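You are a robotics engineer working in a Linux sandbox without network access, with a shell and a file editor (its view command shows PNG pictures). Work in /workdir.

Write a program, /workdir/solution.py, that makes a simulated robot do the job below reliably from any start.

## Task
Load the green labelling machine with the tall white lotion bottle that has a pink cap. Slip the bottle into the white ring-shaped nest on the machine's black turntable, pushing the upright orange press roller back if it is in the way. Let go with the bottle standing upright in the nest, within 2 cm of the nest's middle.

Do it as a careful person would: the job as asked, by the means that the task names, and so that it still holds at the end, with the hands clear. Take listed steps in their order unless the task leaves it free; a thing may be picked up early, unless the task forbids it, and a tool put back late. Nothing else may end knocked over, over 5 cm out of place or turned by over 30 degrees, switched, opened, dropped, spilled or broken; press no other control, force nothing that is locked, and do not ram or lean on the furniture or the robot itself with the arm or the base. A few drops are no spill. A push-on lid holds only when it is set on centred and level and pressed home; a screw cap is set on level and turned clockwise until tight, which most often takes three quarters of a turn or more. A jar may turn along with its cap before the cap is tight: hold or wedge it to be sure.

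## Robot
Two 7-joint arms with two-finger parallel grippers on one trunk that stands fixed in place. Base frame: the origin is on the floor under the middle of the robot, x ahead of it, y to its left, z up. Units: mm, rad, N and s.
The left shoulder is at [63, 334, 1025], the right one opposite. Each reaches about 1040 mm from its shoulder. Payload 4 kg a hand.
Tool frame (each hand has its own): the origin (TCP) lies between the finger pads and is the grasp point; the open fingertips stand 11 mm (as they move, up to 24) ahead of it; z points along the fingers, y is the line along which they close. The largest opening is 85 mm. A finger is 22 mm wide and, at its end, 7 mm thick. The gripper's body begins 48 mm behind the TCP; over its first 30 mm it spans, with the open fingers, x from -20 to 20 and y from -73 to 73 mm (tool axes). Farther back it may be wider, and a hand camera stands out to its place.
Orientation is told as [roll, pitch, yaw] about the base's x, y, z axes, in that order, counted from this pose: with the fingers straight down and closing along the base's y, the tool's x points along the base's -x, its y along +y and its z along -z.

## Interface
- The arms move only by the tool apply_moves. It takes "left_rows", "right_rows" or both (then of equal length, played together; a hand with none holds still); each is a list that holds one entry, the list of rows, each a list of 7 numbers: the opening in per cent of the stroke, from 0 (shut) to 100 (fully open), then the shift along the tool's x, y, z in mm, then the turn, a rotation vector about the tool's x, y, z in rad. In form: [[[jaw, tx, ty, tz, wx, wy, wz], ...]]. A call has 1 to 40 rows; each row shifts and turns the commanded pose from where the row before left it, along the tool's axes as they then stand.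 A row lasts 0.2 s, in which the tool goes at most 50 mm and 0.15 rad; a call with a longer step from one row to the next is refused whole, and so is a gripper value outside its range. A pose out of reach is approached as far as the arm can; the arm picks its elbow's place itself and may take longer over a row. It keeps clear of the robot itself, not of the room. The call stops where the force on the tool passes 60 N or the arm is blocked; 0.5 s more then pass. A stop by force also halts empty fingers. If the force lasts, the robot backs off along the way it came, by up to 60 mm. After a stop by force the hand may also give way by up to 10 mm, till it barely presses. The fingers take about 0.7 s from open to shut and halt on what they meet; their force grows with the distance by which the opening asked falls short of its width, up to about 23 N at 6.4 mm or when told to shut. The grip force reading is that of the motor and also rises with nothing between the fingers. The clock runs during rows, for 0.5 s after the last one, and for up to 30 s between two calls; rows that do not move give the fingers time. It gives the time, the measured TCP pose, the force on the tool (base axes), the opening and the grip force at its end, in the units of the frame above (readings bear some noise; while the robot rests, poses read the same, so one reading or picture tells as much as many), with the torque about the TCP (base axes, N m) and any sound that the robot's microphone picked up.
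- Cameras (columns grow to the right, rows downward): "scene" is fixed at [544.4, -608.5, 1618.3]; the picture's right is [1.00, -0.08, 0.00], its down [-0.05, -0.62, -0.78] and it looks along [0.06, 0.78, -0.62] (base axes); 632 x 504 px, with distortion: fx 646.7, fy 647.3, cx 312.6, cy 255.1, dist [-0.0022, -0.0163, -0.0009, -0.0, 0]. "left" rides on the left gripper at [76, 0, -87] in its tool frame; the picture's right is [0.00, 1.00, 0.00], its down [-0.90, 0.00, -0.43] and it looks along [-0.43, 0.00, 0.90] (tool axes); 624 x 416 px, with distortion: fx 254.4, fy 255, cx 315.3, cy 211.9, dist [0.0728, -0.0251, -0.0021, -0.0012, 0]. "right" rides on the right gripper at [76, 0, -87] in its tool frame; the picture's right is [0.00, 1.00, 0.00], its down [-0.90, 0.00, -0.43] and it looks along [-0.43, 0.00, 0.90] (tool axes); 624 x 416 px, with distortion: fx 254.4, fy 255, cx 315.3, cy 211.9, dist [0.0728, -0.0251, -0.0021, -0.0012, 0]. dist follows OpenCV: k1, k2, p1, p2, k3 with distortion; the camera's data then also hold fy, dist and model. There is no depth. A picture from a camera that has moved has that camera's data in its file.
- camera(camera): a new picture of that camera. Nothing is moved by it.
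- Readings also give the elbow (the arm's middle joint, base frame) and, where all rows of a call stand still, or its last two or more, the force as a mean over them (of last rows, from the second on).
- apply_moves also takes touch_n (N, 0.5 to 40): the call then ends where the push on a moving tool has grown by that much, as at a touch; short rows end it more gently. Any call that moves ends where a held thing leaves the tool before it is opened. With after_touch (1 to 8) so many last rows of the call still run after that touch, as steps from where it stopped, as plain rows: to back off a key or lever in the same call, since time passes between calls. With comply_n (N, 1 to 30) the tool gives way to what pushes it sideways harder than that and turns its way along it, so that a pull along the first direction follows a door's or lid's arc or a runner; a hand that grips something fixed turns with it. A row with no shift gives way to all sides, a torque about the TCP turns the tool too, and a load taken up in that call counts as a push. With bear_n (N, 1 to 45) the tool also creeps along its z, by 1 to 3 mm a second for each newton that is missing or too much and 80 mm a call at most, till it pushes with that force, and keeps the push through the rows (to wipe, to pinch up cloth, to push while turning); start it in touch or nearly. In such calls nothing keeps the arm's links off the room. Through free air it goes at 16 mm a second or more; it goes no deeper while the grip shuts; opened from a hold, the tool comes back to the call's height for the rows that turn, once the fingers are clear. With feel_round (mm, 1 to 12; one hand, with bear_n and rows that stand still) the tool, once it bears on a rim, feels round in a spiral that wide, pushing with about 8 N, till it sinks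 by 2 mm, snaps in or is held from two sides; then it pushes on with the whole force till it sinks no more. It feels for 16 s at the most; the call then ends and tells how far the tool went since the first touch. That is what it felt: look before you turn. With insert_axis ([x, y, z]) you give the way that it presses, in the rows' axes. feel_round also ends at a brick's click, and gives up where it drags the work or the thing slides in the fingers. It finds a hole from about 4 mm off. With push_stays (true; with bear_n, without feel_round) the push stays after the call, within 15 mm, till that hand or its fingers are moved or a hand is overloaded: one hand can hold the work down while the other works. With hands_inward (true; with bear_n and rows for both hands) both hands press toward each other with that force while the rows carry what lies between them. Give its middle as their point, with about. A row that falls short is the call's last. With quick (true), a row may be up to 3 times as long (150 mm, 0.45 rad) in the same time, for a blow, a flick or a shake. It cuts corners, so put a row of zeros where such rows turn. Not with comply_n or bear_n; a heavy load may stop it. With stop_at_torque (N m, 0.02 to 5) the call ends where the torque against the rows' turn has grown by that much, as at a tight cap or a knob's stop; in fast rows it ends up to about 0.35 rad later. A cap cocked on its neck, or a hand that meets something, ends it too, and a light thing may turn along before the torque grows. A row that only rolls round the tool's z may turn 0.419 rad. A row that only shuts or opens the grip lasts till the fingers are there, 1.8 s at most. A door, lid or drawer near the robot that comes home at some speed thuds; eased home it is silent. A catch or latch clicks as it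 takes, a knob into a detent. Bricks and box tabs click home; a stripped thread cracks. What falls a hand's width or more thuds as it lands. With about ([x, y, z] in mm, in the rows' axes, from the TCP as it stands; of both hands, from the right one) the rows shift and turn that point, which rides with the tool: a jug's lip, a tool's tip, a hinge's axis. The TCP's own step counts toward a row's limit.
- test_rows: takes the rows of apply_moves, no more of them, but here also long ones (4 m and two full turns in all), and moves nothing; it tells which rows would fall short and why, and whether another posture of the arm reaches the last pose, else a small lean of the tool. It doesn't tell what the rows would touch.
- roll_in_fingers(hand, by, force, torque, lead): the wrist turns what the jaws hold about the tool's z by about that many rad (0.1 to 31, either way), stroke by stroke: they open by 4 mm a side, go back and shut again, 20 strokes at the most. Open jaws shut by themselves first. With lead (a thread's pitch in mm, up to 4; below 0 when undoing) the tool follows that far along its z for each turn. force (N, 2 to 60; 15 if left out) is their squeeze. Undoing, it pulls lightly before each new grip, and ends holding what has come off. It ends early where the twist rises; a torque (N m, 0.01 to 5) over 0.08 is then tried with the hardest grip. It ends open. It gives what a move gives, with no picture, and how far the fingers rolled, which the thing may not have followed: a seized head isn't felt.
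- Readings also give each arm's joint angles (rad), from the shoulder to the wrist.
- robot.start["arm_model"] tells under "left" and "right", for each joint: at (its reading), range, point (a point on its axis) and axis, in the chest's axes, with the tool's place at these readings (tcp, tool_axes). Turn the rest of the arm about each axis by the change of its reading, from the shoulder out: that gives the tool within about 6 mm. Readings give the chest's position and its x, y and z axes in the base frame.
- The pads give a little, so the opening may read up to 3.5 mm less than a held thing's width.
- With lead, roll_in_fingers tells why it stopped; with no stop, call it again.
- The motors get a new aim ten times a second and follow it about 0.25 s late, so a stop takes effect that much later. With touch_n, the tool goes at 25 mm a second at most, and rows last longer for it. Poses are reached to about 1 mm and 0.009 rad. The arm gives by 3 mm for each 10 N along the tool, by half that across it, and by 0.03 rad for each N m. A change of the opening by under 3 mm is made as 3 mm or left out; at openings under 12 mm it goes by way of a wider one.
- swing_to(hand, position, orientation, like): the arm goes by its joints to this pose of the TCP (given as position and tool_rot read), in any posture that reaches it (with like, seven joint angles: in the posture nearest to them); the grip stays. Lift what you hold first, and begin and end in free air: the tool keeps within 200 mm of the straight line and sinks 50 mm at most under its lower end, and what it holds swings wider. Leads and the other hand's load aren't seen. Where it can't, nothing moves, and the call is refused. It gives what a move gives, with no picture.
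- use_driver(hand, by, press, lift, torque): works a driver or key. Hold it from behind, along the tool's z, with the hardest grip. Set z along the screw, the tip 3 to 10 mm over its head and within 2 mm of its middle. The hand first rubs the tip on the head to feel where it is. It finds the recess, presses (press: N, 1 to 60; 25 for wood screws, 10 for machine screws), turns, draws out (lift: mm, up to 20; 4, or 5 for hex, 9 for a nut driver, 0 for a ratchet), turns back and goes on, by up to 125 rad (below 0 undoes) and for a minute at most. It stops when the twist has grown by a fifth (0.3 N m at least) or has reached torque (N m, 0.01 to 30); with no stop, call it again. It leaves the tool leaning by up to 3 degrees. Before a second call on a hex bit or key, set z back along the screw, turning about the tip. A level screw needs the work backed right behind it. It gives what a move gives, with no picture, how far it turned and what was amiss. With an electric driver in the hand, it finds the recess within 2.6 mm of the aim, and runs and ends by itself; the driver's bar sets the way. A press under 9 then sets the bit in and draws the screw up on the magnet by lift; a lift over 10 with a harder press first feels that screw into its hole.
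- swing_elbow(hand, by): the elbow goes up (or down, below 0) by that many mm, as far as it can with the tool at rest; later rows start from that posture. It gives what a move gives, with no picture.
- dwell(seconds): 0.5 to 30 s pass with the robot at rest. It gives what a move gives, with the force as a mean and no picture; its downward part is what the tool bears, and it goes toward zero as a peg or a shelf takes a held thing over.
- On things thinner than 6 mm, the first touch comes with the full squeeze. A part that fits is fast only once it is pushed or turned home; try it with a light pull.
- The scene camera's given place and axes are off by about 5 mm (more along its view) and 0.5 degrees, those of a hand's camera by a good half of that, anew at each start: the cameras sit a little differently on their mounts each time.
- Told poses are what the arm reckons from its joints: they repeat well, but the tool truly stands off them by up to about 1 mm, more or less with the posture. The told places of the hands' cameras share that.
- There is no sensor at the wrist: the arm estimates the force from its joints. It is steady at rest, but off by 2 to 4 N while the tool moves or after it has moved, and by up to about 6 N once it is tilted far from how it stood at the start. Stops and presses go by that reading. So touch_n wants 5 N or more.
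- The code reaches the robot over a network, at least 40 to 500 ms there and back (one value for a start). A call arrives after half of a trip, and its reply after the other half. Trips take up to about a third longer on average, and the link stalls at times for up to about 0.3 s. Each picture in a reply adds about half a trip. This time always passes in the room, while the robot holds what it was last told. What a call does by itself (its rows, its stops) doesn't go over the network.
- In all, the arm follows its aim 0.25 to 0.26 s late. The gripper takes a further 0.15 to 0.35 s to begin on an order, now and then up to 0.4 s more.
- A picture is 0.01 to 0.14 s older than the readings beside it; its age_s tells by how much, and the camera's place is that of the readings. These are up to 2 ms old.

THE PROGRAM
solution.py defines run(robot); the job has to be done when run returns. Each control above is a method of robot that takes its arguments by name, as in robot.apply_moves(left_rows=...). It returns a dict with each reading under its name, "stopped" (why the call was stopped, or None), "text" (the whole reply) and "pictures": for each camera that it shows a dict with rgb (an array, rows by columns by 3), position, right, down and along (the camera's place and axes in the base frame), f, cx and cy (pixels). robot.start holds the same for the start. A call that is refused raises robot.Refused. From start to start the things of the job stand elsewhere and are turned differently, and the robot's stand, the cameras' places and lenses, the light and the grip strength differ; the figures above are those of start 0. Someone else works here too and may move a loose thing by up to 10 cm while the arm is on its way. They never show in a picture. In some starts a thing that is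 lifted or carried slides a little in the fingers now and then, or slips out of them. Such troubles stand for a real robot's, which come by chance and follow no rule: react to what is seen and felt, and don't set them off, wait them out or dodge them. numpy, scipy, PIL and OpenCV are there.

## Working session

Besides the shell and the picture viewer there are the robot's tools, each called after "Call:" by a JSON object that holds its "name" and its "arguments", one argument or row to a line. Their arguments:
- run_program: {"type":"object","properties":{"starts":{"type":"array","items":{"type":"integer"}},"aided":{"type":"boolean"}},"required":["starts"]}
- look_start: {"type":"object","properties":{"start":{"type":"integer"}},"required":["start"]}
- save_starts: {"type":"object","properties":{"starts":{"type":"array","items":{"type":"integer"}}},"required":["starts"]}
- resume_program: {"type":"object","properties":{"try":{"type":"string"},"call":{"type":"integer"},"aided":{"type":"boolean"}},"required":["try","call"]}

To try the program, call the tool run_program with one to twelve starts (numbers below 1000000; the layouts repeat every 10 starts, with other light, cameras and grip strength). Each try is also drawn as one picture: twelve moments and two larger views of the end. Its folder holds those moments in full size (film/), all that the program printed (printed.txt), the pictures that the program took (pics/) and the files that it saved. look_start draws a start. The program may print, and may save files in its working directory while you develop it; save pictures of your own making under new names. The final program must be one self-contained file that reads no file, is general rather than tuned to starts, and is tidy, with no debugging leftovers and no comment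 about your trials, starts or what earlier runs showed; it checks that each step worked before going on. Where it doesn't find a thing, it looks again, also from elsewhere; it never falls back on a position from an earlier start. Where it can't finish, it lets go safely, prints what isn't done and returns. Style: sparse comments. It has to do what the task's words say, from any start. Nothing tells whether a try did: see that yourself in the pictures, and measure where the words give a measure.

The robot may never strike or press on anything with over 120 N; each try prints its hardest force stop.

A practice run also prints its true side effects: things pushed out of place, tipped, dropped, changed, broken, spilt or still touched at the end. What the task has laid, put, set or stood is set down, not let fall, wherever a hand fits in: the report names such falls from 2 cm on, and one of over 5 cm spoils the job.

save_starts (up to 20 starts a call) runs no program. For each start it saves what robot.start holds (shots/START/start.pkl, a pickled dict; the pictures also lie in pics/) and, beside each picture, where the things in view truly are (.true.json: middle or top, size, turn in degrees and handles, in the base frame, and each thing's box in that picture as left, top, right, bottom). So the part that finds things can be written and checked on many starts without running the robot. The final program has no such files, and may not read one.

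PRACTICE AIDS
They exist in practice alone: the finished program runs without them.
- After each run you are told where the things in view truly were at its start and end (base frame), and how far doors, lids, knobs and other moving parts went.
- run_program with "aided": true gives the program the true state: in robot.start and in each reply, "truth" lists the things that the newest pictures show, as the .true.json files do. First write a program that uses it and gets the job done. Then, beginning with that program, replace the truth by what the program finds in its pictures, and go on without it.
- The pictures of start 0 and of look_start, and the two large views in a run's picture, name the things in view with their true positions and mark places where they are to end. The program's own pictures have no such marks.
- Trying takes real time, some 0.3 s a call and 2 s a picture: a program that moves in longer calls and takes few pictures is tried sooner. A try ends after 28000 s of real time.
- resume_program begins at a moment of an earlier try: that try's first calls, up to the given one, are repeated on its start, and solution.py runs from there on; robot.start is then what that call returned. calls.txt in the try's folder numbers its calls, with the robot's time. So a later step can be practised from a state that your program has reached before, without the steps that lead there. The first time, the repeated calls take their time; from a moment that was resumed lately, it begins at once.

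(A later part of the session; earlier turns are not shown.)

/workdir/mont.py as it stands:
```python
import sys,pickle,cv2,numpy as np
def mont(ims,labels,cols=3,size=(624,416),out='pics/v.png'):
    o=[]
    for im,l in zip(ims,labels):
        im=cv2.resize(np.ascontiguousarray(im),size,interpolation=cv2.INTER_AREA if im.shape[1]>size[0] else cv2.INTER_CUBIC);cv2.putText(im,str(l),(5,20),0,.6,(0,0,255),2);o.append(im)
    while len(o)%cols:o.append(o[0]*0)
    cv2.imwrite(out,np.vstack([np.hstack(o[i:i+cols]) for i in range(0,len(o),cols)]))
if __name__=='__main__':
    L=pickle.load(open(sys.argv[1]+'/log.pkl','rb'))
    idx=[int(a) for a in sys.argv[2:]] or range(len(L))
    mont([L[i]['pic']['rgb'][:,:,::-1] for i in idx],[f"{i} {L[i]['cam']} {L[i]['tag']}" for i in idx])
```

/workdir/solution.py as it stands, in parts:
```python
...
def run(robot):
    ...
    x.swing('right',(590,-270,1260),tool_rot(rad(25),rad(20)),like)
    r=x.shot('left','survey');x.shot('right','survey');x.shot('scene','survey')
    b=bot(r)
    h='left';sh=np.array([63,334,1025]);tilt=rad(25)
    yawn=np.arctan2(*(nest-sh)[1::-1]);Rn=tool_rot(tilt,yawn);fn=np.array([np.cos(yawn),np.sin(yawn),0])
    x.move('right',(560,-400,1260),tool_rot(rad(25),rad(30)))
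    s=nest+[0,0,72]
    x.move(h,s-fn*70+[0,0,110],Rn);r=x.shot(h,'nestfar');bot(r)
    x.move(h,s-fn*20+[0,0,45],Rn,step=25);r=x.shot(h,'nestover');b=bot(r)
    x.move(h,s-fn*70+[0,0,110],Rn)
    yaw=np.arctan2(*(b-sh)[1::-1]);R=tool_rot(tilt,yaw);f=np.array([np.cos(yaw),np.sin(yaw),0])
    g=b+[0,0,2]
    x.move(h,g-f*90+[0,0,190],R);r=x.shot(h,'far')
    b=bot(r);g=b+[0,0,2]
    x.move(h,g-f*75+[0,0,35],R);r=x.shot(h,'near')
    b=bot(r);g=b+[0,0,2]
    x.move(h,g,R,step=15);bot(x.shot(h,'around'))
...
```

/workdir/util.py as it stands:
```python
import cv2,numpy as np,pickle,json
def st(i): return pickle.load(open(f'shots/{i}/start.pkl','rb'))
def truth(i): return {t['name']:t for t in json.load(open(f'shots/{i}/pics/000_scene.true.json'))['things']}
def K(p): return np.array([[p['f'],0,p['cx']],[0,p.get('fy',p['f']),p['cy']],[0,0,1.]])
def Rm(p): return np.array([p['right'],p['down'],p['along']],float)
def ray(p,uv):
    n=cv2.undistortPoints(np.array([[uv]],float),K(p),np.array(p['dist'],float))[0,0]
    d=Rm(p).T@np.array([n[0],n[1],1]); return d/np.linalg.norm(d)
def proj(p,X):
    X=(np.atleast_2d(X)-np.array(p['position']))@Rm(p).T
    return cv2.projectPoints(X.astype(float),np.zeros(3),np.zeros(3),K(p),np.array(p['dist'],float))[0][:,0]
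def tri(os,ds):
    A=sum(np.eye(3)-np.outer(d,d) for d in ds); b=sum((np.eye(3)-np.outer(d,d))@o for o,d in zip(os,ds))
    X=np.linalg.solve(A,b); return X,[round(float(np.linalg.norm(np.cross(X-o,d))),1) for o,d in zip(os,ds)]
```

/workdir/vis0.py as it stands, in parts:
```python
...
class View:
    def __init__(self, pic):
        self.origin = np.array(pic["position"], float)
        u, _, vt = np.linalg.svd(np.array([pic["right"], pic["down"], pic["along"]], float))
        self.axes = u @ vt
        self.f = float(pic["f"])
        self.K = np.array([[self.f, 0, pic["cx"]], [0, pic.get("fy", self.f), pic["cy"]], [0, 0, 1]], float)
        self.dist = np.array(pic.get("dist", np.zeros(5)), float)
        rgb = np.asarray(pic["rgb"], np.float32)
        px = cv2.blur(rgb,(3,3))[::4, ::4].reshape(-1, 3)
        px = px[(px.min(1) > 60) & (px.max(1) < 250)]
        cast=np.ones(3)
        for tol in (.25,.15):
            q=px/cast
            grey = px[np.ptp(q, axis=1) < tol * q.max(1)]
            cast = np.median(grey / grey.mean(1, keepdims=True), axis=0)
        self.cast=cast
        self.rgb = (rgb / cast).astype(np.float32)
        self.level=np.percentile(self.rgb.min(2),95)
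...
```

```bash
cd /workdir; cat > p1_vision.py <<'E'
"""Stand the lotion bottle in the nest of the labelling machine. Units: mm, rad, N; base frame."""
from collections import namedtuple
from itertools import product

import cv2
import numpy as np
from scipy.ndimage import map_coordinates
from scipy.spatial.transform import Rotation

UP = np.array([0.0, 0.0, 1.0])

# Round parts as (height, radius) profiles: the bottle's from its foot, the machine's from the nest's floor.
BODY = ((0, 20.5), (1, 22.2), (3, 23), (106, 23), (110, 21.5))
CAP = ((123, 14), (139, 14), (140, 13))
ROLLER = ((25, 9), (100, 9))
BODY_RADIUS, CAP_MIDDLE = 23.0, 131.5
RING_INNER, RING_OUTER, RING_HEIGHT = 25.0, 31.0, 20.0
ROLLER_BACK = 47.0
NEST_OVER_BENCH = 92.0

Pose = namedtuple("Pose", "foot axis")
Blob = namedtuple("Blob", "centre area")


def unit(v):
    v = np.asarray(v, float)
    return v / np.maximum(np.linalg.norm(v, axis=-1, keepdims=True), 1e-9)


def flat(v):
    return np.asarray(v, float) * [1, 1, 0]


def level_way(yaw):
    return np.array([np.cos(yaw), np.sin(yaw), 0.0])


def yaw_of(v):
    return float(np.arctan2(v[1], v[0]))


def angle_between(a, b):
    return float(np.arccos(np.clip(unit(a) @ unit(b), -1, 1)))


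def turned(v, rotvec):
    return Rotation.from_rotvec(rotvec).apply(v)


def circle(pose, height, radius, count=48):
    u = unit(np.cross(pose.axis, UP if abs(pose.axis[2]) < 0.7 else [1, 0, 0]))
    t = np.linspace(0, 2 * np.pi, count, endpoint=False)[:, None]
    return pose.foot + height * pose.axis + radius * (np.cos(t) * u + np.sin(t) * np.cross(pose.axis, u))


class View:
    """A white-balanced picture with its camera model and colour maps."""

    def __init__(self, picture):
        self.origin = np.array(picture["position"], float)
        u, _, vt = np.linalg.svd(np.array([picture["right"], picture["down"], picture["along"]], float))
        self.axes = u @ vt
        self.f = float(picture["f"])
        self.matrix = np.array([[self.f, 0, picture["cx"]], [0, picture.get("fy", self.f), picture["cy"]], [0, 0, 1]])
        self.dist = np.array(picture.get("dist", np.zeros(5)), float)
        rgb = self._balanced(np.asarray(picture["rgb"], np.float32))
        self.light = rgb.min(2) / max(np.percentile(rgb.min(2), 95), 1)
        smooth = cv2.GaussianBlur(rgb, (0, 0), 0.8)
        r, g, b = np.moveaxis(smooth, 2, 0) / (smooth.max(2) + 15)
        self.pink = np.clip(np.minimum(r - g + 2 * (b - g), 4 * (r - g)) / 0.3, 0, 1) * (g > 0.4) * (self.light > 0.2)
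        self.orange = np.clip(np.minimum((r - g - 0.15) / 0.25, (g - b) / 0.1), 0, 1)
        self.green = np.clip(np.minimum((g - r) / 0.25, (g - b + 0.03) / 0.06), 0, 1)
        self.white = self.light * np.clip(2 - np.ptp([r, g, b], axis=0) / 0.12, 0, 1)

    @staticmethod
    def _balanced(rgb):
        px = cv2.blur(rgb, (3, 3))[::4, ::4].reshape(-1, 3)
        px = px[(px.min(1) > 50) & (px.max(1) < 250)]
        cast = np.ones(3)
        for spread in (0.25, 0.15):
            grey = px[np.ptp(px / cast, axis=1) < spread * (px / cast).max(1)]
            if len(grey) > 100:
                cast = np.median(grey / grey.mean(1, keepdims=True), axis=0)
        clipped = np.clip((rgb.max(2, keepdims=True) - 240) / 15, 0, 1)
        return (rgb / (cast + (1 - cast) * 0.6 * clipped)).astype(np.float32)

    def project(self, points):
        c = (np.asarray(points, float) - self.origin) @ self.axes.T
        x, y = np.moveaxis(c[..., :2] / np.maximum(c[..., 2:], 1.0), -1, 0)
        r2 = np.minimum(x * x + y * y, 2.5)
        k1, k2, p1, p2, k3 = self.dist
        s = 1 + r2 * (k1 + r2 * (k2 + r2 * k3))
        xy = np.stack([x * s + 2 * p1 * x * y + p2 * (r2 + 2 * x * x),
                       y * s + 2 * p2 * x * y + p1 * (r2 + 2 * y * y)], -1)
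        return np.clip(xy, -5, 5) * np.diag(self.matrix)[:2] + self.matrix[:2, 2]

    def ray(self, pixel):
        xy = cv2.undistortPoints(np.array([[pixel]], float), self.matrix, self.dist)[0, 0]
        return unit(np.append(xy, 1) @ self.axes)

    def at_height(self, pixel, z):
        ray = self.ray(pixel)
        return self.origin + ray * (z - self.origin[2]) / min(ray[2], -0.02)

    def pixel_size(self, point):
        return max((point - self.origin) @ self.axes[2], 1.0) / self.f

    def sees(self, points, margin=3):
        uv = self.project(points)
        return np.all((uv > margin) & (uv < np.array(self.light.shape[::-1]) - margin), axis=-1)

    def read(self, layer, pixels):
        return map_coordinates(getattr(self, layer), [pixels[..., 1], pixels[..., 0]], order=1, mode="nearest")

    def region(self, pose, profile):
        """Mask of the picture that a round part covers."""
        uv = self.project(np.vstack([circle(pose, h, r, 24) for h, r in profile]))
        mask = np.zeros(self.light.shape, np.uint8)
        cv2.fillConvexPoly(mask, cv2.convexHull(np.round(uv * 16).astype(np.int32)), 1, shift=4)
        return mask


def blobs(mask, least):
    _, _, stats, centres = cv2.connectedComponentsWithStats(mask.astype(np.uint8), connectivity=4)
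    found = [Blob(c, a) for c, a in zip(centres[1:], stats[1:, cv2.CC_STAT_AREA]) if a >= least]
    return sorted(found, key=lambda b: -b.area)


def silhouette(view, pose, profile, count):
    """Evenly spread points of a convex round part's outline, and their outward normals in the picture."""
    points = np.vstack([circle(pose, h, r) for h, r in profile])
    local = (points - view.origin) @ view.axes.T
    ideal = local[:, :2] / np.maximum(local[:, 2:], 1.0)
    hull = cv2.convexHull(ideal.astype(np.float32), returnPoints=False)[:, 0]
    hull = np.append(hull, hull[0])
    run = np.append(0, np.cumsum(np.linalg.norm(np.diff(ideal[hull], axis=0), axis=1)))
    spots = np.linspace(0, run[-1], count, endpoint=False)
    here, before, after = (np.stack([np.interp((spots + d) % max(run[-1], 1e-9), run, c) for c in points[hull].T], 1)
                           for d in np.array([0, -0.01, 0.01]) * run[-1])
    normals = unit(view.project(after) - view.project(before))[:, ::-1] * [1, -1]
    return here, normals


def cap_edges(view, pose):
    return [(*silhouette(view, pose, CAP, 60), "pink")]


def bottle_edges(view, pose):
    points, normals = silhouette(view, pose, BODY, 110)
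    low = (points - pose.foot) @ pose.axis < BODY[-2][0] - 4
    return cap_edges(view, pose) + [(points[low], normals[low], "light")]


def roller_edges(view, pose):
    points, normals = silhouette(view, pose, ROLLER, 70)
    low = (points - pose.foot) @ pose.axis < ROLLER[-1][0] - 3
    return [(points[low], normals[low], "orange")]


def ring_edges(view, pose):
    """Those edges of the ring's top face that stand against the dark, not against the ring's own wall."""
    edges = []
    for radius, side in ((RING_INNER, -1), (RING_OUTER, 1)):
        points = circle(pose, RING_HEIGHT, radius, 90)
        away = side * unit(flat(points - pose.foot))
        uv = view.project(points)
        normals = unit(np.roll(uv, -1, 0) - np.roll(uv, 1, 0))[:, ::-1] * [1, -1]
        normals *= np.sign(np.sum(normals * (view.project(points + away) - uv), 1, keepdims=True))
        wall = np.sum(normals * (view.project(points - RING_HEIGHT * UP) - uv), 1)
        edges.append((points[wall < 0.3], normals[wall < 0.3], "light"))
    return edges


def edge_offsets(view, points, normals, layer, reach):
    """How far along each normal the layer falls off most steeply, and how much to trust that."""
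    steps = np.arange(-reach - 1, reach + 1.01, 0.25)
    values = view.read(layer, view.project(points)[:, None] + steps[:, None] * normals[:, None])
    fall, steps = values[:, :-8] - values[:, 8:], steps[4:-4]
    peak = np.argmax(fall * np.exp(-0.5 * (steps / reach) ** 2), 1)
    height = fall[np.arange(len(fall)), peak]
    share = np.clip(fall - 0.6 * height[:, None], 0, None) * (np.abs(steps - steps[peak, None]) < 1.6) + 1e-9
    trust = np.clip(height / (0.12 if layer == "light" else 0.3) - 0.2, 0, 1) * view.sees(points)
    return share @ steps / share.sum(1), trust


def fit_edges(views, edges_of, pose, shifts, turns=(), reach=6.0):
    """Move a pose along the shifts and about the turns till its edges lie on the pictures' edges.

    A shift's or turn's length is how uncertain it is. Returns the pose and the share of edges that match.
    """
    motions = [(s, np.zeros(3)) for s in shifts] + [(np.zeros(3), t) for t in turns]
    done, match = np.zeros(len(motions)), 0.0
    for span in reach * np.array([1, 1, 0.7, 0.5, 0.35, 0.25, 0.25]):
        pivot = pose.foot + CAP_MIDDLE * pose.axis
        slopes, offsets, trusts = [], [], []
        for view in views:
            width = max(2.0, span / view.pixel_size(pivot - 60 * pose.axis))
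            for points, normals, layer in edges_of(view, pose):
                uv = view.project(points)
                moved = [view.project(points + 1e-3 * (s + np.cross(t, points - pivot))) for s, t in motions]
                slopes.append(np.stack([np.sum(normals * (m - uv), 1) * 1e3 for m in moved], 1))
                offset, trust = edge_offsets(view, points, normals, layer, width)
                offsets.append(offset)
                trusts.append(trust)
        slopes, offsets, trusts = np.vstack(slopes), np.concatenate(offsets), np.concatenate(trusts)
        step = np.zeros(len(motions))
        for scale in (8, 4, 2, 1, 0.7):
            weight = 0.3 * trusts / (1 + ((offsets - slopes @ step) / scale) ** 2) ** 2
            step = np.linalg.solve(slopes.T * weight @ slopes + np.eye(len(step)), slopes.T * weight @ offsets - done)
        done += step
        shift, turn = np.tensordot(step, np.array(motions), 1)
        axis = turned(pose.axis, turn)
        pose = Pose(pivot + shift - CAP_MIDDLE * axis, axis)
        match = float(np.mean((np.abs(offsets - slopes @ step) < 1.2) & (trusts > 0.3))) if len(trusts) else 0.0
    return pose, match

E
cat > dv.py <<'E'
import pickle,glob,cv2,numpy as np
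from mont import mont
np.set_printoptions(precision=2,suppress=True,linewidth=160)
def logs(pat):
    for f in sorted(glob.glob(f'runs/{pat}/log.pkl')): yield f.split('/')[1],pickle.load(open(f,'rb'))
def T(l,n='lotion bottle'):
    t=next(t for t in l['truth'] if n in t['name']);return np.array(t.get('centre',t.get('top')))
def draw(l,v,edges,z=4,pad=15):
    im=cv2.resize(l['pic']['rgb'][:,:,::-1],None,fx=z,fy=z,interpolation=cv2.INTER_CUBIC);al=[]
    for p,n,k in edges:
        uv=(v.project(p)+.5)*z-.5;al.append(uv)
        for u,m in zip(uv,n): cv2.circle(im,tuple(map(int,u.round())),1,(255,0,0),-1)
    al=np.vstack(al);c=(al.min(0)+al.max(0))/2;h=np.ptp(al,axis=0).max()/2+pad*z
    return cv2.getRectSubPix(im,(int(2*h),int(2*h)),tuple(map(float,c)))
E
cat > t4.py <<'E'
from dv import *
import p1_vision as V
from p1_vision import *
I=np.eye(3);ims=[]
for name,L in logs('005_*'):
    G={l['tag']:l for l in L if l['cam']=='left'}
    n=T(G['nestfar'],'nest');b=T(G['far'])-[0,0,70]
    vs=[View(G[k]['pic']) for k in('nestfar','nestover')]
    p,m=fit_edges(vs,ring_edges,Pose(n,UP),I*20)
    res=[np.median(edge_offsets(v,*e,2)[0])*v.pixel_size(n) for v in vs for e in ring_edges(v,p)]
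    r,mr=fit_edges(vs,roller_edges,Pose(p.foot+[47,0,0],UP),I*20)
    print(name,'ring',p.foot-n,round(m,2),np.array(res),'roller',r.foot-p.foot,round(mr,2),np.array([np.median(edge_offsets(v,*e,2)[0])*v.pixel_size(n+[47,0,60]) for v in vs for e in roller_edges(v,r)]))
    if name[-1]=='0': ims+=[draw(G['nestfar'],vs[0],ring_edges(vs[0],p)+roller_edges(vs[0],r)),draw(G['nestover'],vs[1],ring_edges(vs[1],p)+roller_edges(vs[1],r))]
    ks=('far','near','around')
    vs=[View(G[k]['pic']) for k in ks]
    p,m=fit_edges(vs,bottle_edges,Pose(b,UP),I*20)
    print('   bottle',p.foot-b,round(m,2),np.array([np.median(edge_offsets(v,*e,3)[0]) for v in vs for e in bottle_edges(v,p)]))
    if name[-1]=='0':
        ims+=[draw(G[k],v,bottle_edges(v,p)+[(*silhouette(v,p,BODY,100),0)]) for k,v in zip(ks,vs)]+[(vs[2].pink[...,None]*[255,255,255]).astype(np.uint8)]
mont(ims,range(9),3,(620,620))
E
python3 t4.py
```

```text
005_start0 ring [ 2.48  0.35 -0.54] 0.99 [ 0.13  0.13 -0.06 -0.06] roller [ 60.55  -6.22 -30.61] 0.94 [-0.54 -0.06]
   bottle [1.96 0.99 1.7 ] 0.6 [ 1.47 -0.6   1.82  0.01  0.68 -1.27]
005_start2 ring [-1.59  2.3   1.97] 0.99 [-0.31 -0.2   0.    0.11] roller [ 58.49  -5.36 -28.12] 0.86 [-0.33 -0.15]
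   bottle [-2.38  1.94  4.05] 0.61 [ 1.38 -0.24  2.18  0.61  0.03 -0.05]
005_start3 ring [-1.95  1.1  -0.09] 0.99 [ 0.24  0.26 -0.04 -0.11] roller [ 58.57  -4.85 -27.37] 0.8 [-0.27 -0.17]
   bottle [-2.42  0.65  1.13] 0.68 [ 0.92 -0.3   1.8   0.26  0.25 -0.68]
005_start5 ring [-4.55 -0.22  2.5 ] 1.0 [ 0.47  0.21 -0.02 -0.15] roller [ 54.27  -4.23 -20.47] 0.72 [-0.21 -0.31]
   bottle [-4.63 -0.56  3.32] 0.72 [ 1.06 -0.    1.88  0.07  2.27 -0.07]
005_start9 ring [-0.48  2.33 -0.53] 1.0 [-0.35 -0.14  0.01  0.11] roller [ 53.92  -5.29 -20.64] 0.76 [-0.19 -0.21]
   bottle [-1.27  2.09  2.36] 0.64 [ 1.27 -0.12  2.07 -0.22  1.65 -1.76]
```

View /workdir/pics/v.png

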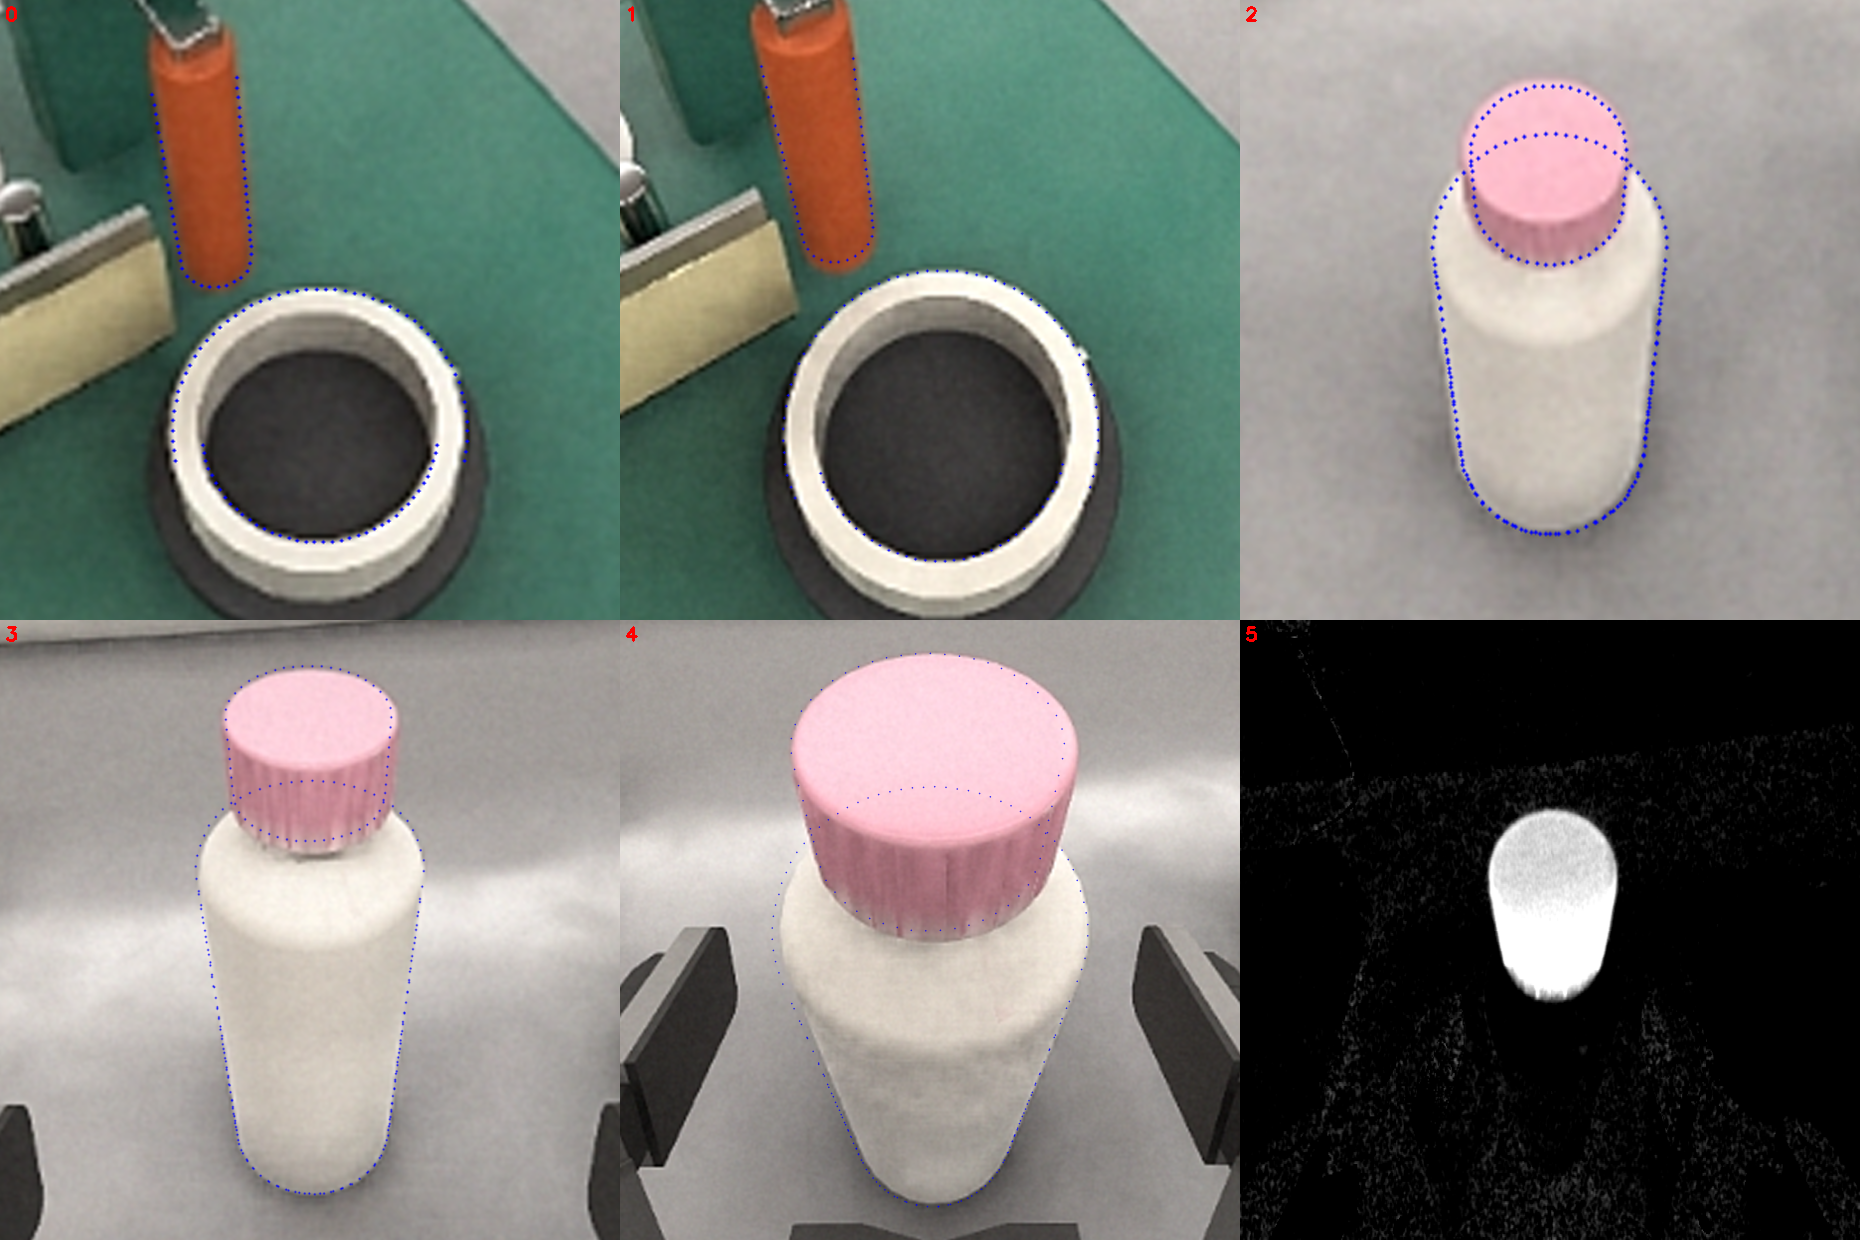

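```bash
cd /workdir; python3 - <<'E'
s=open('p1_vision.py').read()
s=s.replace("4 * (r - g)) / 0.3, 0, 1)","4 * (r - g)) / 0.45, 0, 1)").replace("(r - g - 0.15) / 0.25, (g - b) / 0.1)","(r - g + 0.1) / 0.55, (g - b) / 0.1, (r - g + 0.1) / 0.55)").replace("np.minimum((r - g + 0.1) / 0.55, (g - b) / 0.1, (r - g + 0.1) / 0.55)","np.minimum((r - g - 0.05) / 0.4, (g - b) / 0.12)")
s=s.replace('(0.12 if layer == "light" else 0.3)','(0.12 if layer == "light" else 0.2)')
open('p1_vision.py','w').write(s)
E
cat > t5.py <<'E'
from dv import *
import p1_vision as V
from p1_vision import *
I=np.eye(3);D=[]
for name,L in logs('005_*'):
    G={l['tag']:l for l in L if l['cam']=='left'}
    D.append((T(G['nestfar'],'nest'),T(G['far'])-[0,0,70],{k:View(l['pic']) for k,l in G.items()}))
def setp(x):
    V.CAP=((x[1],x[0]),(139,x[0]),(140,x[0]-1));V.BODY=((0,x[2]-x[3]),(x[3]*.3,x[2]-.3*x[3]),(x[3],x[2]),(106,x[2]),(110,21.5))
    V.ROLLER=((x[5],x[4]),(100,x[4]))
x=np.array([14.7,122,23,2.5,9,25.])
def solve(x,which,ks,edges,init,shifts):
  for it in range(4):
    setp(x);H=np.zeros((len(which),)*2);g=np.zeros(len(which));out=[]
    for n,b,vs in D:
        V_=[vs[k] for k in ks];p0=init(n,b,vs)
        p,m=fit_edges(V_,edges,p0,shifts);out.append(np.r_[p.foot-p0.foot,m])
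        J=[];r=[];w=[]
        for v in V_:
            for gi,(pts,nr,k) in enumerate(edges(v,p)):
                o,t=edge_offsets(v,pts,nr,k,3);uv=v.project(pts)
                cols=[np.sum(nr*(v.project(pts+s/200)-uv),1)*10 for s in shifts]
                for j in which:
                    y=x.copy();y[j]+=.2;setp(y)
                    prof={(bottle_edges,0):V.CAP,(bottle_edges,1):V.BODY,(roller_edges,0):V.ROLLER}[(edges,gi)]
                    u2=v.project(np.vstack([circle(p,h,rr,200) for h,rr in prof]));setp(x)
                    prof={(bottle_edges,0):V.CAP,(bottle_edges,1):V.BODY,(roller_edges,0):V.ROLLER}[(edges,gi)]
                    u1=v.project(np.vstack([circle(p,h,rr,200) for h,rr in prof]))
                    cols.append(((nr@u2.T).max(1)-(nr@u1.T).max(1))/.2)
                J.append(np.stack(cols,1));r.append(o);w.append(t/(1+o**2))
        J=np.vstack(J);r=np.concatenate(r);w=np.concatenate(w);A=J.T*w@J;B=J.T*w@r;k=len(shifts)
        S=A[k:,:k]@np.linalg.inv(A[:k,:k]);H+=A[k:,k:]-S@A[:k,k:];g+=B[k:]-S@B[:k]
    x[which]+=np.linalg.solve(H+np.eye(len(which))*.5,g);print(x)
  print(np.array(out))
solve(x,[0,1,2,3],('far','near','around'),bottle_edges,lambda n,b,vs:Pose(b,UP),I*20)
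def ri(n,b,vs):
    p,m=fit_edges([vs['nestfar'],vs['nestover']],ring_edges,Pose(n,UP),I*20);return Pose(p.foot+[47,0,0],UP)
solve(x,[4,5],('nestfar','nestover'),roller_edges,ri,I[:2]*20)
E
python3 t5.py
```

```text
[ 15.12 122.38  23.15   2.71   9.    25.  ]
[ 15.27 122.54  23.22   2.89   9.    25.  ]
[ 15.34 122.61  23.27   2.98   9.    25.  ]
[ 15.38 122.65  23.29   3.03   9.    25.  ]
[[ 3.14  0.27  0.21  0.82]
 [-1.94  1.89  2.89  0.9 ]
 [-1.81  0.05 -0.47  0.82]
 [-4.15 -0.93  2.14  0.97]
 [ 0.14  1.48  0.63  0.95]]
[ 15.38 122.65  23.29   3.03   7.87  24.21]
[ 15.38 122.65  23.29   3.03   7.76  23.25]
[ 15.38 122.65  23.29   3.03   7.74  22.65]
[ 15.38 122.65  23.29   3.03   7.75  22.23]
[[-2.89 -0.45  0.    1.  ]
 [-2.71 -0.39  0.    1.  ]
 [-3.18 -0.06  0.    1.  ]
 [-3.62 -0.16  0.    1.  ]
 [-2.95 -0.88  0.    1.  ]]
```

```bash
cd /workdir; cat > t6.py <<'E'
from dv import *
from p1_vision import *
from util import st
R0=np.diag([-1.,1,-1]);ims=[]
def show(pic,P,R,z=3):
    v=View(pic);im=cv2.resize(pic['rgb'][:,:,::-1],None,fx=z,fy=z,interpolation=cv2.INTER_CUBIC)
    im=np.clip(255*(im/255.)**.6,0,255).astype(np.uint8)
    for zz in (0,-50,-100,-150):
        for ax,col in ((0,(0,0,255)),(1,(0,200,0))):
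            for t in (-75,-50,-25,0,25,50,75):
                q=np.zeros(3);q[ax]=t;q[2]=zz
                cv2.circle(im,tuple(map(int,v.project(P+R@q)*z)),3 if t<0 else 2,col,-1)
    c=v.project(P+R@[0,0,-80])*z;h=130/v.pixel_size(P)*z
    return cv2.getRectSubPix(im,(int(2*h),int(2*h)),tuple(map(float,c)))
for i,h in((16,'right'),(15,'right'),(8,'left')):
    d=st(i);ims.append(show(d['pictures']['scene'],np.array(d[h+'_position']),R0))
mont(ims,range(9),3,(600,600))
E
python3 t6.py
```

```text
(no output)
```

View /workdir/pics/v.png

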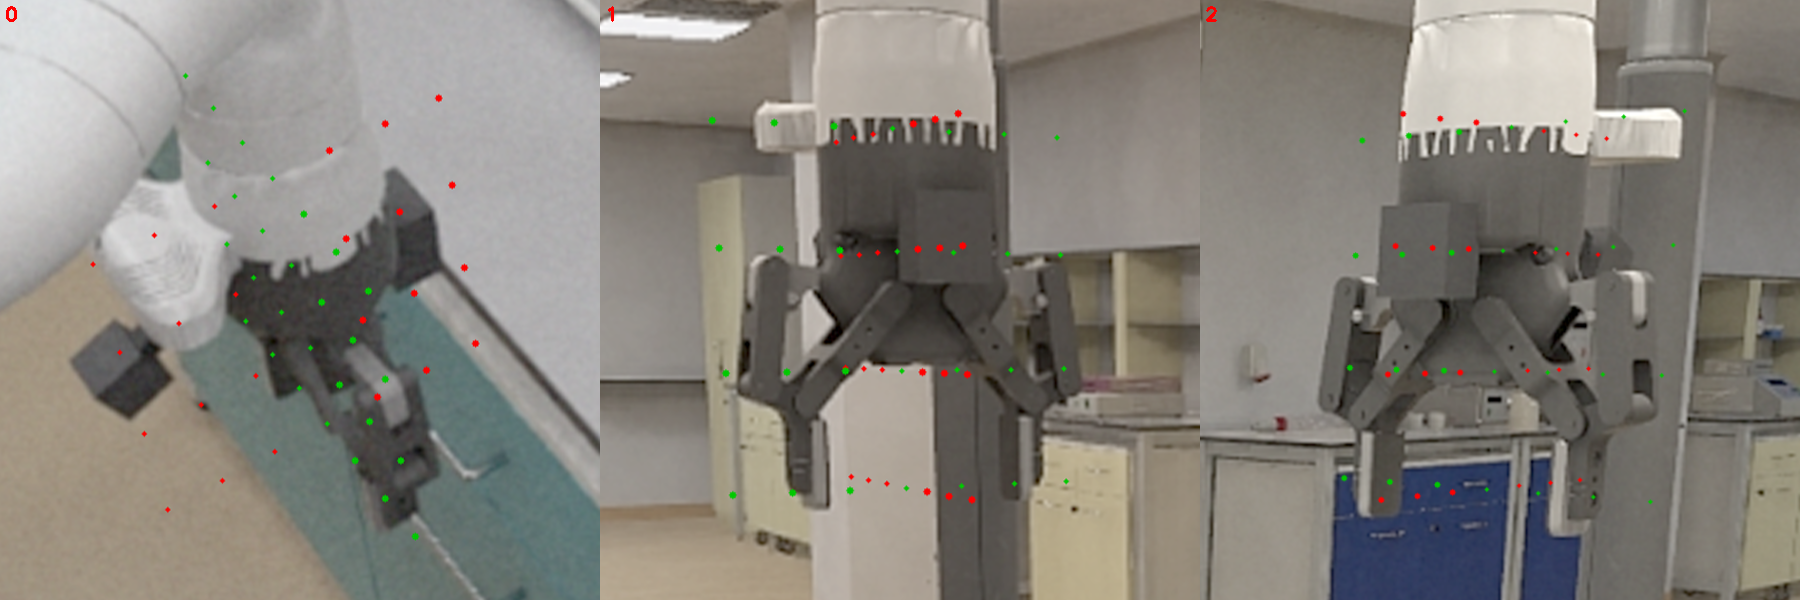

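```bash
cd /workdir; python3 - <<'E'
s=open('p1_vision.py').read()
s=s.replace("BODY = ((0, 20.5), (1, 22.2), (3, 23), (106, 23), (110, 21.5))","BODY = ((0, 20.2), (1, 22.3), (3, 23.2), (106, 23.2), (110, 21.5))")
s=s.replace("CAP = ((123, 14), (139, 14), (140, 13))","CAP = ((122.6, 15.3), (139, 15.3), (140, 14.3))")
s=s.replace("ROLLER = ((25, 9), (100, 9))","ROLLER = ((22, 7.8), (100, 7.8))")
s=s.replace("""ROLLER_BACK = 47.0
NEST_OVER_BENCH = 92.0
""","""ROLLER_BACK = 44.0
BENCH_LEVEL, DECK_LEVEL = -92.0, -7.0

# The machine as boxes (x0, x1, y0, y1, top) round the nest's floor, x pointing to the roller.
MACHINE = np.array([(-70, 170, -135, 225, DECK_LEVEL),  # housing
                    (-30, 30, -230, -135, 25),          # crank
                    (-31, 31, -31, 31, RING_HEIGHT),    # nest
                    (40, 145, 0, 205, 55),              # label roll, tape and spool
                    (36, 135, -16, 16, 123)])           # roller and gantry
""")
open('p1_vision.py','w').write(s)
E
cat > p2_find.py <<'E'

class Machine(namedtuple("Machine", "nest heading roller")):
    """The nest's floor, the yaw from there to the roller, and the roller's distance from the nest's middle."""

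    def local(self, points):
        return turned(np.reshape(points, (-1, 3)) - self.nest, -self.heading * UP)

    def gaps(self, points):
        """Distance of each point from each of the machine's boxes, below 0 inside."""
        x, y, z = self.local(points).T[:, :, None]
        out = np.stack([np.maximum(MACHINE[:, 0] - x, x - MACHINE[:, 1]),
                        np.maximum(MACHINE[:, 2] - y, y - MACHINE[:, 3]), z - MACHINE[:, 4]])
        return np.linalg.norm(np.maximum(out, 0), axis=0) + np.minimum(out.max(0), 0)


def in_workspace(point):
    return 350 < point[0] < 1250 and abs(point[1]) < 750 and 650 < point[2] < 1250


def ring_score(view, nests):
    """How much each place looks like a white ring, dark inside and outside, on green."""
    near = unit(flat(view.origin - nests))[:, None]
    side = np.cross(near, UP)

    def read(layer, radius, height, degrees):
        t = np.radians(degrees)[:, None]
        points = nests[:, None] + height * UP + radius * (np.cos(t) * near + np.sin(t) * side)
        return view.read(layer, view.project(points))

    rim = np.sort(read("white", 28, RING_HEIGHT, np.arange(0, 360, 20)), 1)[:, 2:8].mean(1)
    inside = read("light", 18, RING_HEIGHT, np.arange(-50, 51, 25)).mean(1)
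    outside = np.sort(read("light", 37, RING_HEIGHT, np.arange(80, 281, 20)), 1)[:, 4:9].mean(1)
    green = read("green", 55, DECK_LEVEL, np.arange(-90, 91, 15)).mean(1)
    return (rim - np.maximum(inside, outside)) * np.minimum(green / 0.5, 1) * view.sees(nests)


def find_nest(views):
    """The middle of the nest's floor, or None."""
    found = []
    for view in views:
        on_green = cv2.blur(view.green, (71, 71)) > 0.15
        dark = (view.light < 0.38) & (view.green < 0.4) & on_green
        for blob in blobs(dark, 15)[:40]:
            ray = view.ray(blob.centre)
            centres = view.origin + np.geomspace(120, 1400, 100)[:, None] * ray - RING_HEIGHT / 2 * UP
            nests = np.array([c for c in centres if in_workspace(c)]).reshape(-1, 3)
            scores = ring_score(view, nests) if len(nests) else [0]
            if max(scores) > 0.12:
                pose, match = fit_edges([view], ring_edges, Pose(nests[np.argmax(scores)], UP), 40 * np.eye(3))
                found.append((match * ring_score(view, pose.foot[None])[0], match, pose, view))
    found = sorted((f for f in found if f[0] > 0.12 and f[1] > 0.7), key=lambda f: -f[0])
    if not found:
        return None
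    best = found[0][2].foot
    rays = [(view.origin, unit(pose.foot - view.origin)) for _, _, pose, view in found
            if np.linalg.norm(pose.foot - best) < 0.12 * np.linalg.norm(best - view.origin)]
    across = [np.eye(3) - np.outer(ray, ray) for _, ray in rays]
    return np.linalg.solve(sum(across) + 0.005 * np.eye(3),
                           sum(a @ origin for a, (origin, _) in zip(across, rays)) + 0.005 * best)


def find_machine(views, nest):
    """The machine's pose, told by where the roller stands beside the nest, or None."""
    spots = nest + np.array([(x, y, 0) for x, y in product(np.arange(-60, 61, 2.0), repeat=2)])
    column = spots[:, None] + np.linspace(28, 94, 8)[:, None] * UP
    scores = sum(view.read("orange", view.project(column)).mean(1) for view in views)
    if scores.max() < 0.5:
        return None
    guess = Pose(spots[scores > 0.92 * scores.max()].mean(0), UP)
    pose, match = fit_edges(views, roller_edges, guess, 10 * np.eye(3)[:2], reach=4)
    way = flat(pose.foot - nest)
    distance = float(np.linalg.norm(way))
    return Machine(nest, yaw_of(way), distance) if match > 0.3 and 8 < distance < ROLLER_BACK + 15 else None


def cap_score(view, cap):
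    """How pink the picture is at a supposed cap, and not round it."""
    facing = Pose(cap, unit(view.origin - cap))
    inner, outer = (np.minimum(view.read("pink", view.project(circle(facing, 0, r, 12))) / 0.5, 1).mean()
                    for r in (7, 24))
    return (inner - outer) * view.sees(cap)


def body_score(view, pose):
    """How much the white body stands out at a supposed bottle."""
    spine = pose.foot + np.linspace(8, 100, 12)[:, None] * pose.axis
    side = unit(np.cross(spine - view.origin, pose.axis))
    inner, outer = (view.read("white", view.project([spine + r * side, spine - r * side])) for r in (17, 29))
    return np.clip(inner - outer, -0.05, 0.2).mean() + 0.1 * inner.mean()


def is_upright(pose):
    return pose.axis[2] > np.cos(0.2)


def fit_bottle(views, pose, rise=8.0):
    """Refine the pose of a bottle that stands or lies."""
    shifts = np.diag([20, 20, rise])
    turns = () if is_upright(pose) else (0.2 * UP, 0.02 * np.cross(pose.axis, UP))
    pose, _ = fit_edges(views, cap_edges, pose, shifts * [1, 1, 0.3])
    return fit_edges(views, bottle_edges, pose, shifts, turns)


def bottle_guesses(view, blob, machine):
    """Standing and lying poses, on the bench or the machine, that would put the cap on this pink blob."""
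    for level, upright in product((BENCH_LEVEL, DECK_LEVEL / 2), (True, False)):
        cap = view.at_height(blob.centre, machine.nest[2] + level + (CAP_MIDDLE if upright else BODY_RADIUS))
        if not (in_workspace(cap) and 250 < blob.area * view.pixel_size(cap) ** 2 < 1900):
            continue
        axes = [UP] if upright else [level_way(a) for a in np.radians(np.arange(0, 360, 8))]
        pose = max((Pose(cap - CAP_MIDDLE * a, a) for a in axes), key=lambda p: body_score(view, p))
        gaps = machine.gaps([cap, pose.foot + 70 * pose.axis])
        over_deck = machine.gaps(flat(pose.foot + 70 * pose.axis) + (machine.nest[2] + BENCH_LEVEL) * UP)[0, 0] < 5
        if gaps.min() > 3 and over_deck == (level > BENCH_LEVEL):
            yield pose


def find_bottle(views, machine):
    """The bottle's pose, or None."""
    best, best_score = None, 0.0
    for view in views:
        for blob in blobs(view.pink > 0.35, 20)[:12]:
            for guess in bottle_guesses(view, blob, machine):
                pose, match = fit_bottle([view], guess)
                cap = pose.foot + CAP_MIDDLE * pose.axis
                own = cap_score(view, cap)
                if own < 0.6 or match < 0.45:
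                    continue
                others = sum(max(cap_score(v, cap), 0) for v in views if v is not view)
                score = match + own + 2 * body_score(view, pose) + 0.3 * others - 0.1 * view.pixel_size(cap)
                if score > best_score:
                    best, best_score = pose, score
    return best


def find_in_hand(view, tcp, rotation, expected):
    """The pose of the bottle between the fingers, where it may have slid or swung; None if it isn't there."""
    ahead, closing, along = rotation.T
    shifts, turns = (20 * ahead, 20 * along, 5 * closing), (0.3 * closing, 0.02 * along)

    def fit(guess):
        pose, _ = fit_edges([view], cap_edges, guess, shifts, (0.1 * closing,), reach=4)
        pose, match = fit_edges([view], bottle_edges, pose, shifts, turns, reach=4)
        between = np.linalg.norm(np.cross(tcp - pose.foot, pose.axis)) < 35
        return match * between * (cap_score(view, pose.foot + CAP_MIDDLE * pose.axis) > 0.6), pose

    tries = [fit(expected)]
    if tries[0][0] < 0.75:
        for blob in blobs(view.pink > 0.35, 800)[:1]:
            ray = view.ray(blob.centre)
            cap = view.origin + ray * view.f * np.sqrt(880 / blob.area / (ray @ view.axes[2]) ** 3)
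            for swing in np.radians([0, -8, 8, -18, 18, -32, 32, -50, 50]):
                axis = turned(expected.axis, swing * closing)
                tries.append(fit(Pose(cap - CAP_MIDDLE * axis, axis)))
    match, pose = max(tries, key=lambda t: t[0])
    return pose if match > 0.4 else None


def ring_shows(view, nest, bottle):
    """Whether the ring, white against its turntable, shows round the bottle's foot."""
    covered = cv2.dilate(view.region(bottle, BODY), np.ones((5, 5), np.uint8))
    rim = view.project(circle(Pose(nest, UP), RING_HEIGHT, 28, 36))
    table = view.project(circle(Pose(nest, UP), 0, 36, 36))
    free = map_coordinates(covered, [rim[:, 1], rim[:, 0]], order=0) == 0
    bright = view.read("white", rim) > view.read("light", table) + 0.15
    return np.sum(free & bright) >= max(5, 0.5 * np.sum(free))

E
cat > t7.py <<'E'
from dv import *
from util import st,truth
import time
exec(open('p1_vision.py').read()+open('p2_find.py').read())
def e(a,b): return None if a is None else (a-b).round(1)
for i in range(20):
    v=View(st(i)['pictures']['scene']);Tt=truth(i);n=np.array(Tt['bottle labeller turntable nest']['top']);b=np.array(Tt['lotion bottle']['centre'])-70*UP
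    B=find_bottle([v],Machine(n,0,44));print('scene',i,e(find_nest([v]),n),B and (e(B.foot,b),B.axis[2]))
for name,L in logs('00[345]_*'):
    S=[l for l in L if l['tag']=='survey'];vs=[View(l['pic']) for l in S];n=T(S[0],'nest');b=T(S[0])-70*UP
    t=time.time();N=find_nest(vs[:2]);M=find_machine(vs[:2],N);B=find_bottle(vs,M)
    print(name,e(N,n),[e(find_nest([v]),n) for v in vs[:2]],np.round(M[1:],2),e(B.foot,b),B.axis[2],[(lambda B:B and e(B.foot,b))(find_bottle([v],M)) for v in vs[:2]],round(time.time()-t,1))
    print('    ',[(l['tag'],(lambda B:B and e(B.foot+70*B.axis,T(l)))(find_bottle([View(l['pic'])],M))) for l in L if l['tag'] in('far','near','back')])
E
python3 t7.py 2>&1 | sed 's/array//g; s/np.float64//g'
```

```text
scene 0 [ 7.8 -9.9  9.9] (([16.8,  3.3,  3.6]), (1.0))
scene 1 None (([ 2.4, -1.7,  1.1]), (1.0))
scene 2 [-9.7  1.2 -1.7] (([-11.3,   4.1,  -1.1]), (1.0))
scene 3 [-8.4 -8.6 -5.9] (([-9.5, -7.2, -4.4]), (1.0))
scene 4 [ 1.8 -3.2  1.6] (([-1.8,  0.9,  0.6]), (1.0))
scene 5 [-7.4 -2.7  7.8] (([-17. ,   5.7,   0.5]), (1.0))
scene 6 [ 2.7  4.3 -9.7] (([ 6.3, -0.3, -3.7]), (1.0))
scene 7 [ 4.8 -0.1  1.2] (([ 4.1,  8.3, -2.2]), (1.0))
scene 8 None (([13.5,  0.1, -2.1]), (1.0))
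scene 9 [ 2.5 -3.8 10.8] (([-0.2, 11.1,  1.6]), (1.0))
scene 10 [-10.9   3.1   0.6] (([-13.1,   7.9,  -1.1]), (1.0))
scene 11 None (([-3. , -2.2, -0.9]), (1.0))
scene 12 [-5.8  5.2  2.1] (([-4.8, 13.2, -0.1]), (1.0))
scene 13 [ 1.8 -4.6  3.8] (([-4.1,  4.4,  0.9]), (1.0))
scene 14 [ 7.3  1.  -1.1] (([6.7, 3.3, 1.9]), (1.0))
scene 15 None (([-16.6,  14.1,  -1.5]), (1.0))
scene 16 [ 2.4 -8.2 -8.9] (([  0.8, -13.8,  -1.5]), (1.0))
scene 17 None (([-34.6,  27.1,  24.6]), (0.00021309896562994883))
scene 18 [11.5 -5.   2.9] (([14.4,  1.1,  0.6]), (1.0))
scene 19 [-7.8 -2.1  4.9] (([-9.4,  2.2,  5. ]), (1.0))
003_start0 [ 3.8  0.9 -3. ] [([ 3.3,  2.7, -0.3]), ([-5.2, -1.8,  5.4])] [ 0.01 44.08] [18.3  6.3  1.3] 1.0 [([6.5, 1.6, 0.4]), ([5.7, 9.4, 0.3])] 0.6
     [('far', ([3.4, 1.1, 1.8])), ('near', ([3. , 0.9, 0.1])), ('back', None), ('back', ([-2.1,  0.9,  5.1])), ('back', None)]
004_start1 [5.4 2.4 1.2] [None, ([5.4, 2.4, 1.2])] [-0.01 39.89] [3.  2.  0.3] 1.0 [([3. , 2. , 0.3]), ([5.9, 1.4, 2.2])] 0.5
     [('far', ([ 3. ,  2.5, -0.5])), ('near', ([1.6, 3.4, 0.4])), ('back', ([2.3, 3.4, 1. ])), ('back', ([ 8. ,  6. , -0.3])), ('back', ([-32.1,  20.3, -13. ]))]
004_start9 [-3.3 -0.3 -0.7] [([-4.7,  0.5, -0.8]), ([-3.7, -0.6,  2.1])] [-0.01 41.85] [-3.3  1.   1.2] 1.0 [([-3.3,  1. ,  1.2]), None] 0.5
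     [('far', ([-0.7,  1.7,  3.5])), ('near', ([0.4, 1.2, 0.4]))]
005_start0 [ 3.   1.8 -2.4] [([ 3.9,  2.2, -1.3]), ([-3.6, -1.7,  5. ])] [ 0.02 43.27] [17.9  5.5  1.9] 1.0 [([5. , 1.4, 1.1]), ([3.9, 8.7, 0.7])] 0.6
     [('far', ([3.5, 1.7, 1.8])), ('near', ([2.7, 0.6, 0.5])), ('back', ([3.1, 0.6, 1.1])), ('back', ([ 8.4, 10.1, -2.3]))]
005_start2 [-0.5  0.6  2. ] [([-1.6,  4. ,  5.9]), ([-0.7,  1.2, -0.2])] [ 0.03 42.97] [-11.7   2.6   0.1] 1.0 [([1.9, 1.4, 2.6]), ([0.7, 3.9, 0.9])] 0.7
     [('far', ([-1.1,  2.1,  3.4])), ('near', ([-2.6,  1.7,  3. ]))]
005_start3 [ 2.  -0.6 -2.4] [([ 3.2, -1.1, -2.2]), ([ 0.9, -0.7, -2.9])] [ 0.03 42.68] [ 0.8 -0.1 -2.2] 1.0 [([ 0.8, -0.1, -2.2]), ([ 0.5, -0.6, -2.7])] 0.5
     [('far', ([-0.3,  0.7, -0.5])), ('near', ([-1.9,  0.4,  0.4])), ('back', ([-2.4,  0.7,  1. ])), ('back', ([ 6.5,  4.7, -4.6]))]
005_start5 [-2.3 -3.7  2. ] [([-2.4, -3.7,  1.9]), ([ 2. , -1.2, -4. ])] [ 0.01 42.33] [-2.5 -5.6  1.1] 1.0 [([-2.5, -5.6,  1.1]), ([ 2.7,  0.2, -1.9])] 0.5
     [('far', ([-3.9, -0.9,  4.7])), ('near', ([-3.7, -1.1,  1.8])), ('back', ([-5. ,  0.5,  3.8])), ('back', ([ 6.7,  3.4, -4.5]))]
005_start9 [-3.4 -0.3 -0.9] [([-4.9,  0.8, -0.7]), ([-3.8, -0.7,  1.8])] [-0.01 41.97] [-3.4  0.9  1. ] 1.0 [([-3.4,  0.9,  1. ]), None] 0.5
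     [('far', ([-0.7,  1.9,  3.4])), ('near', ([0.1, 1.2, 0.4]))]
```

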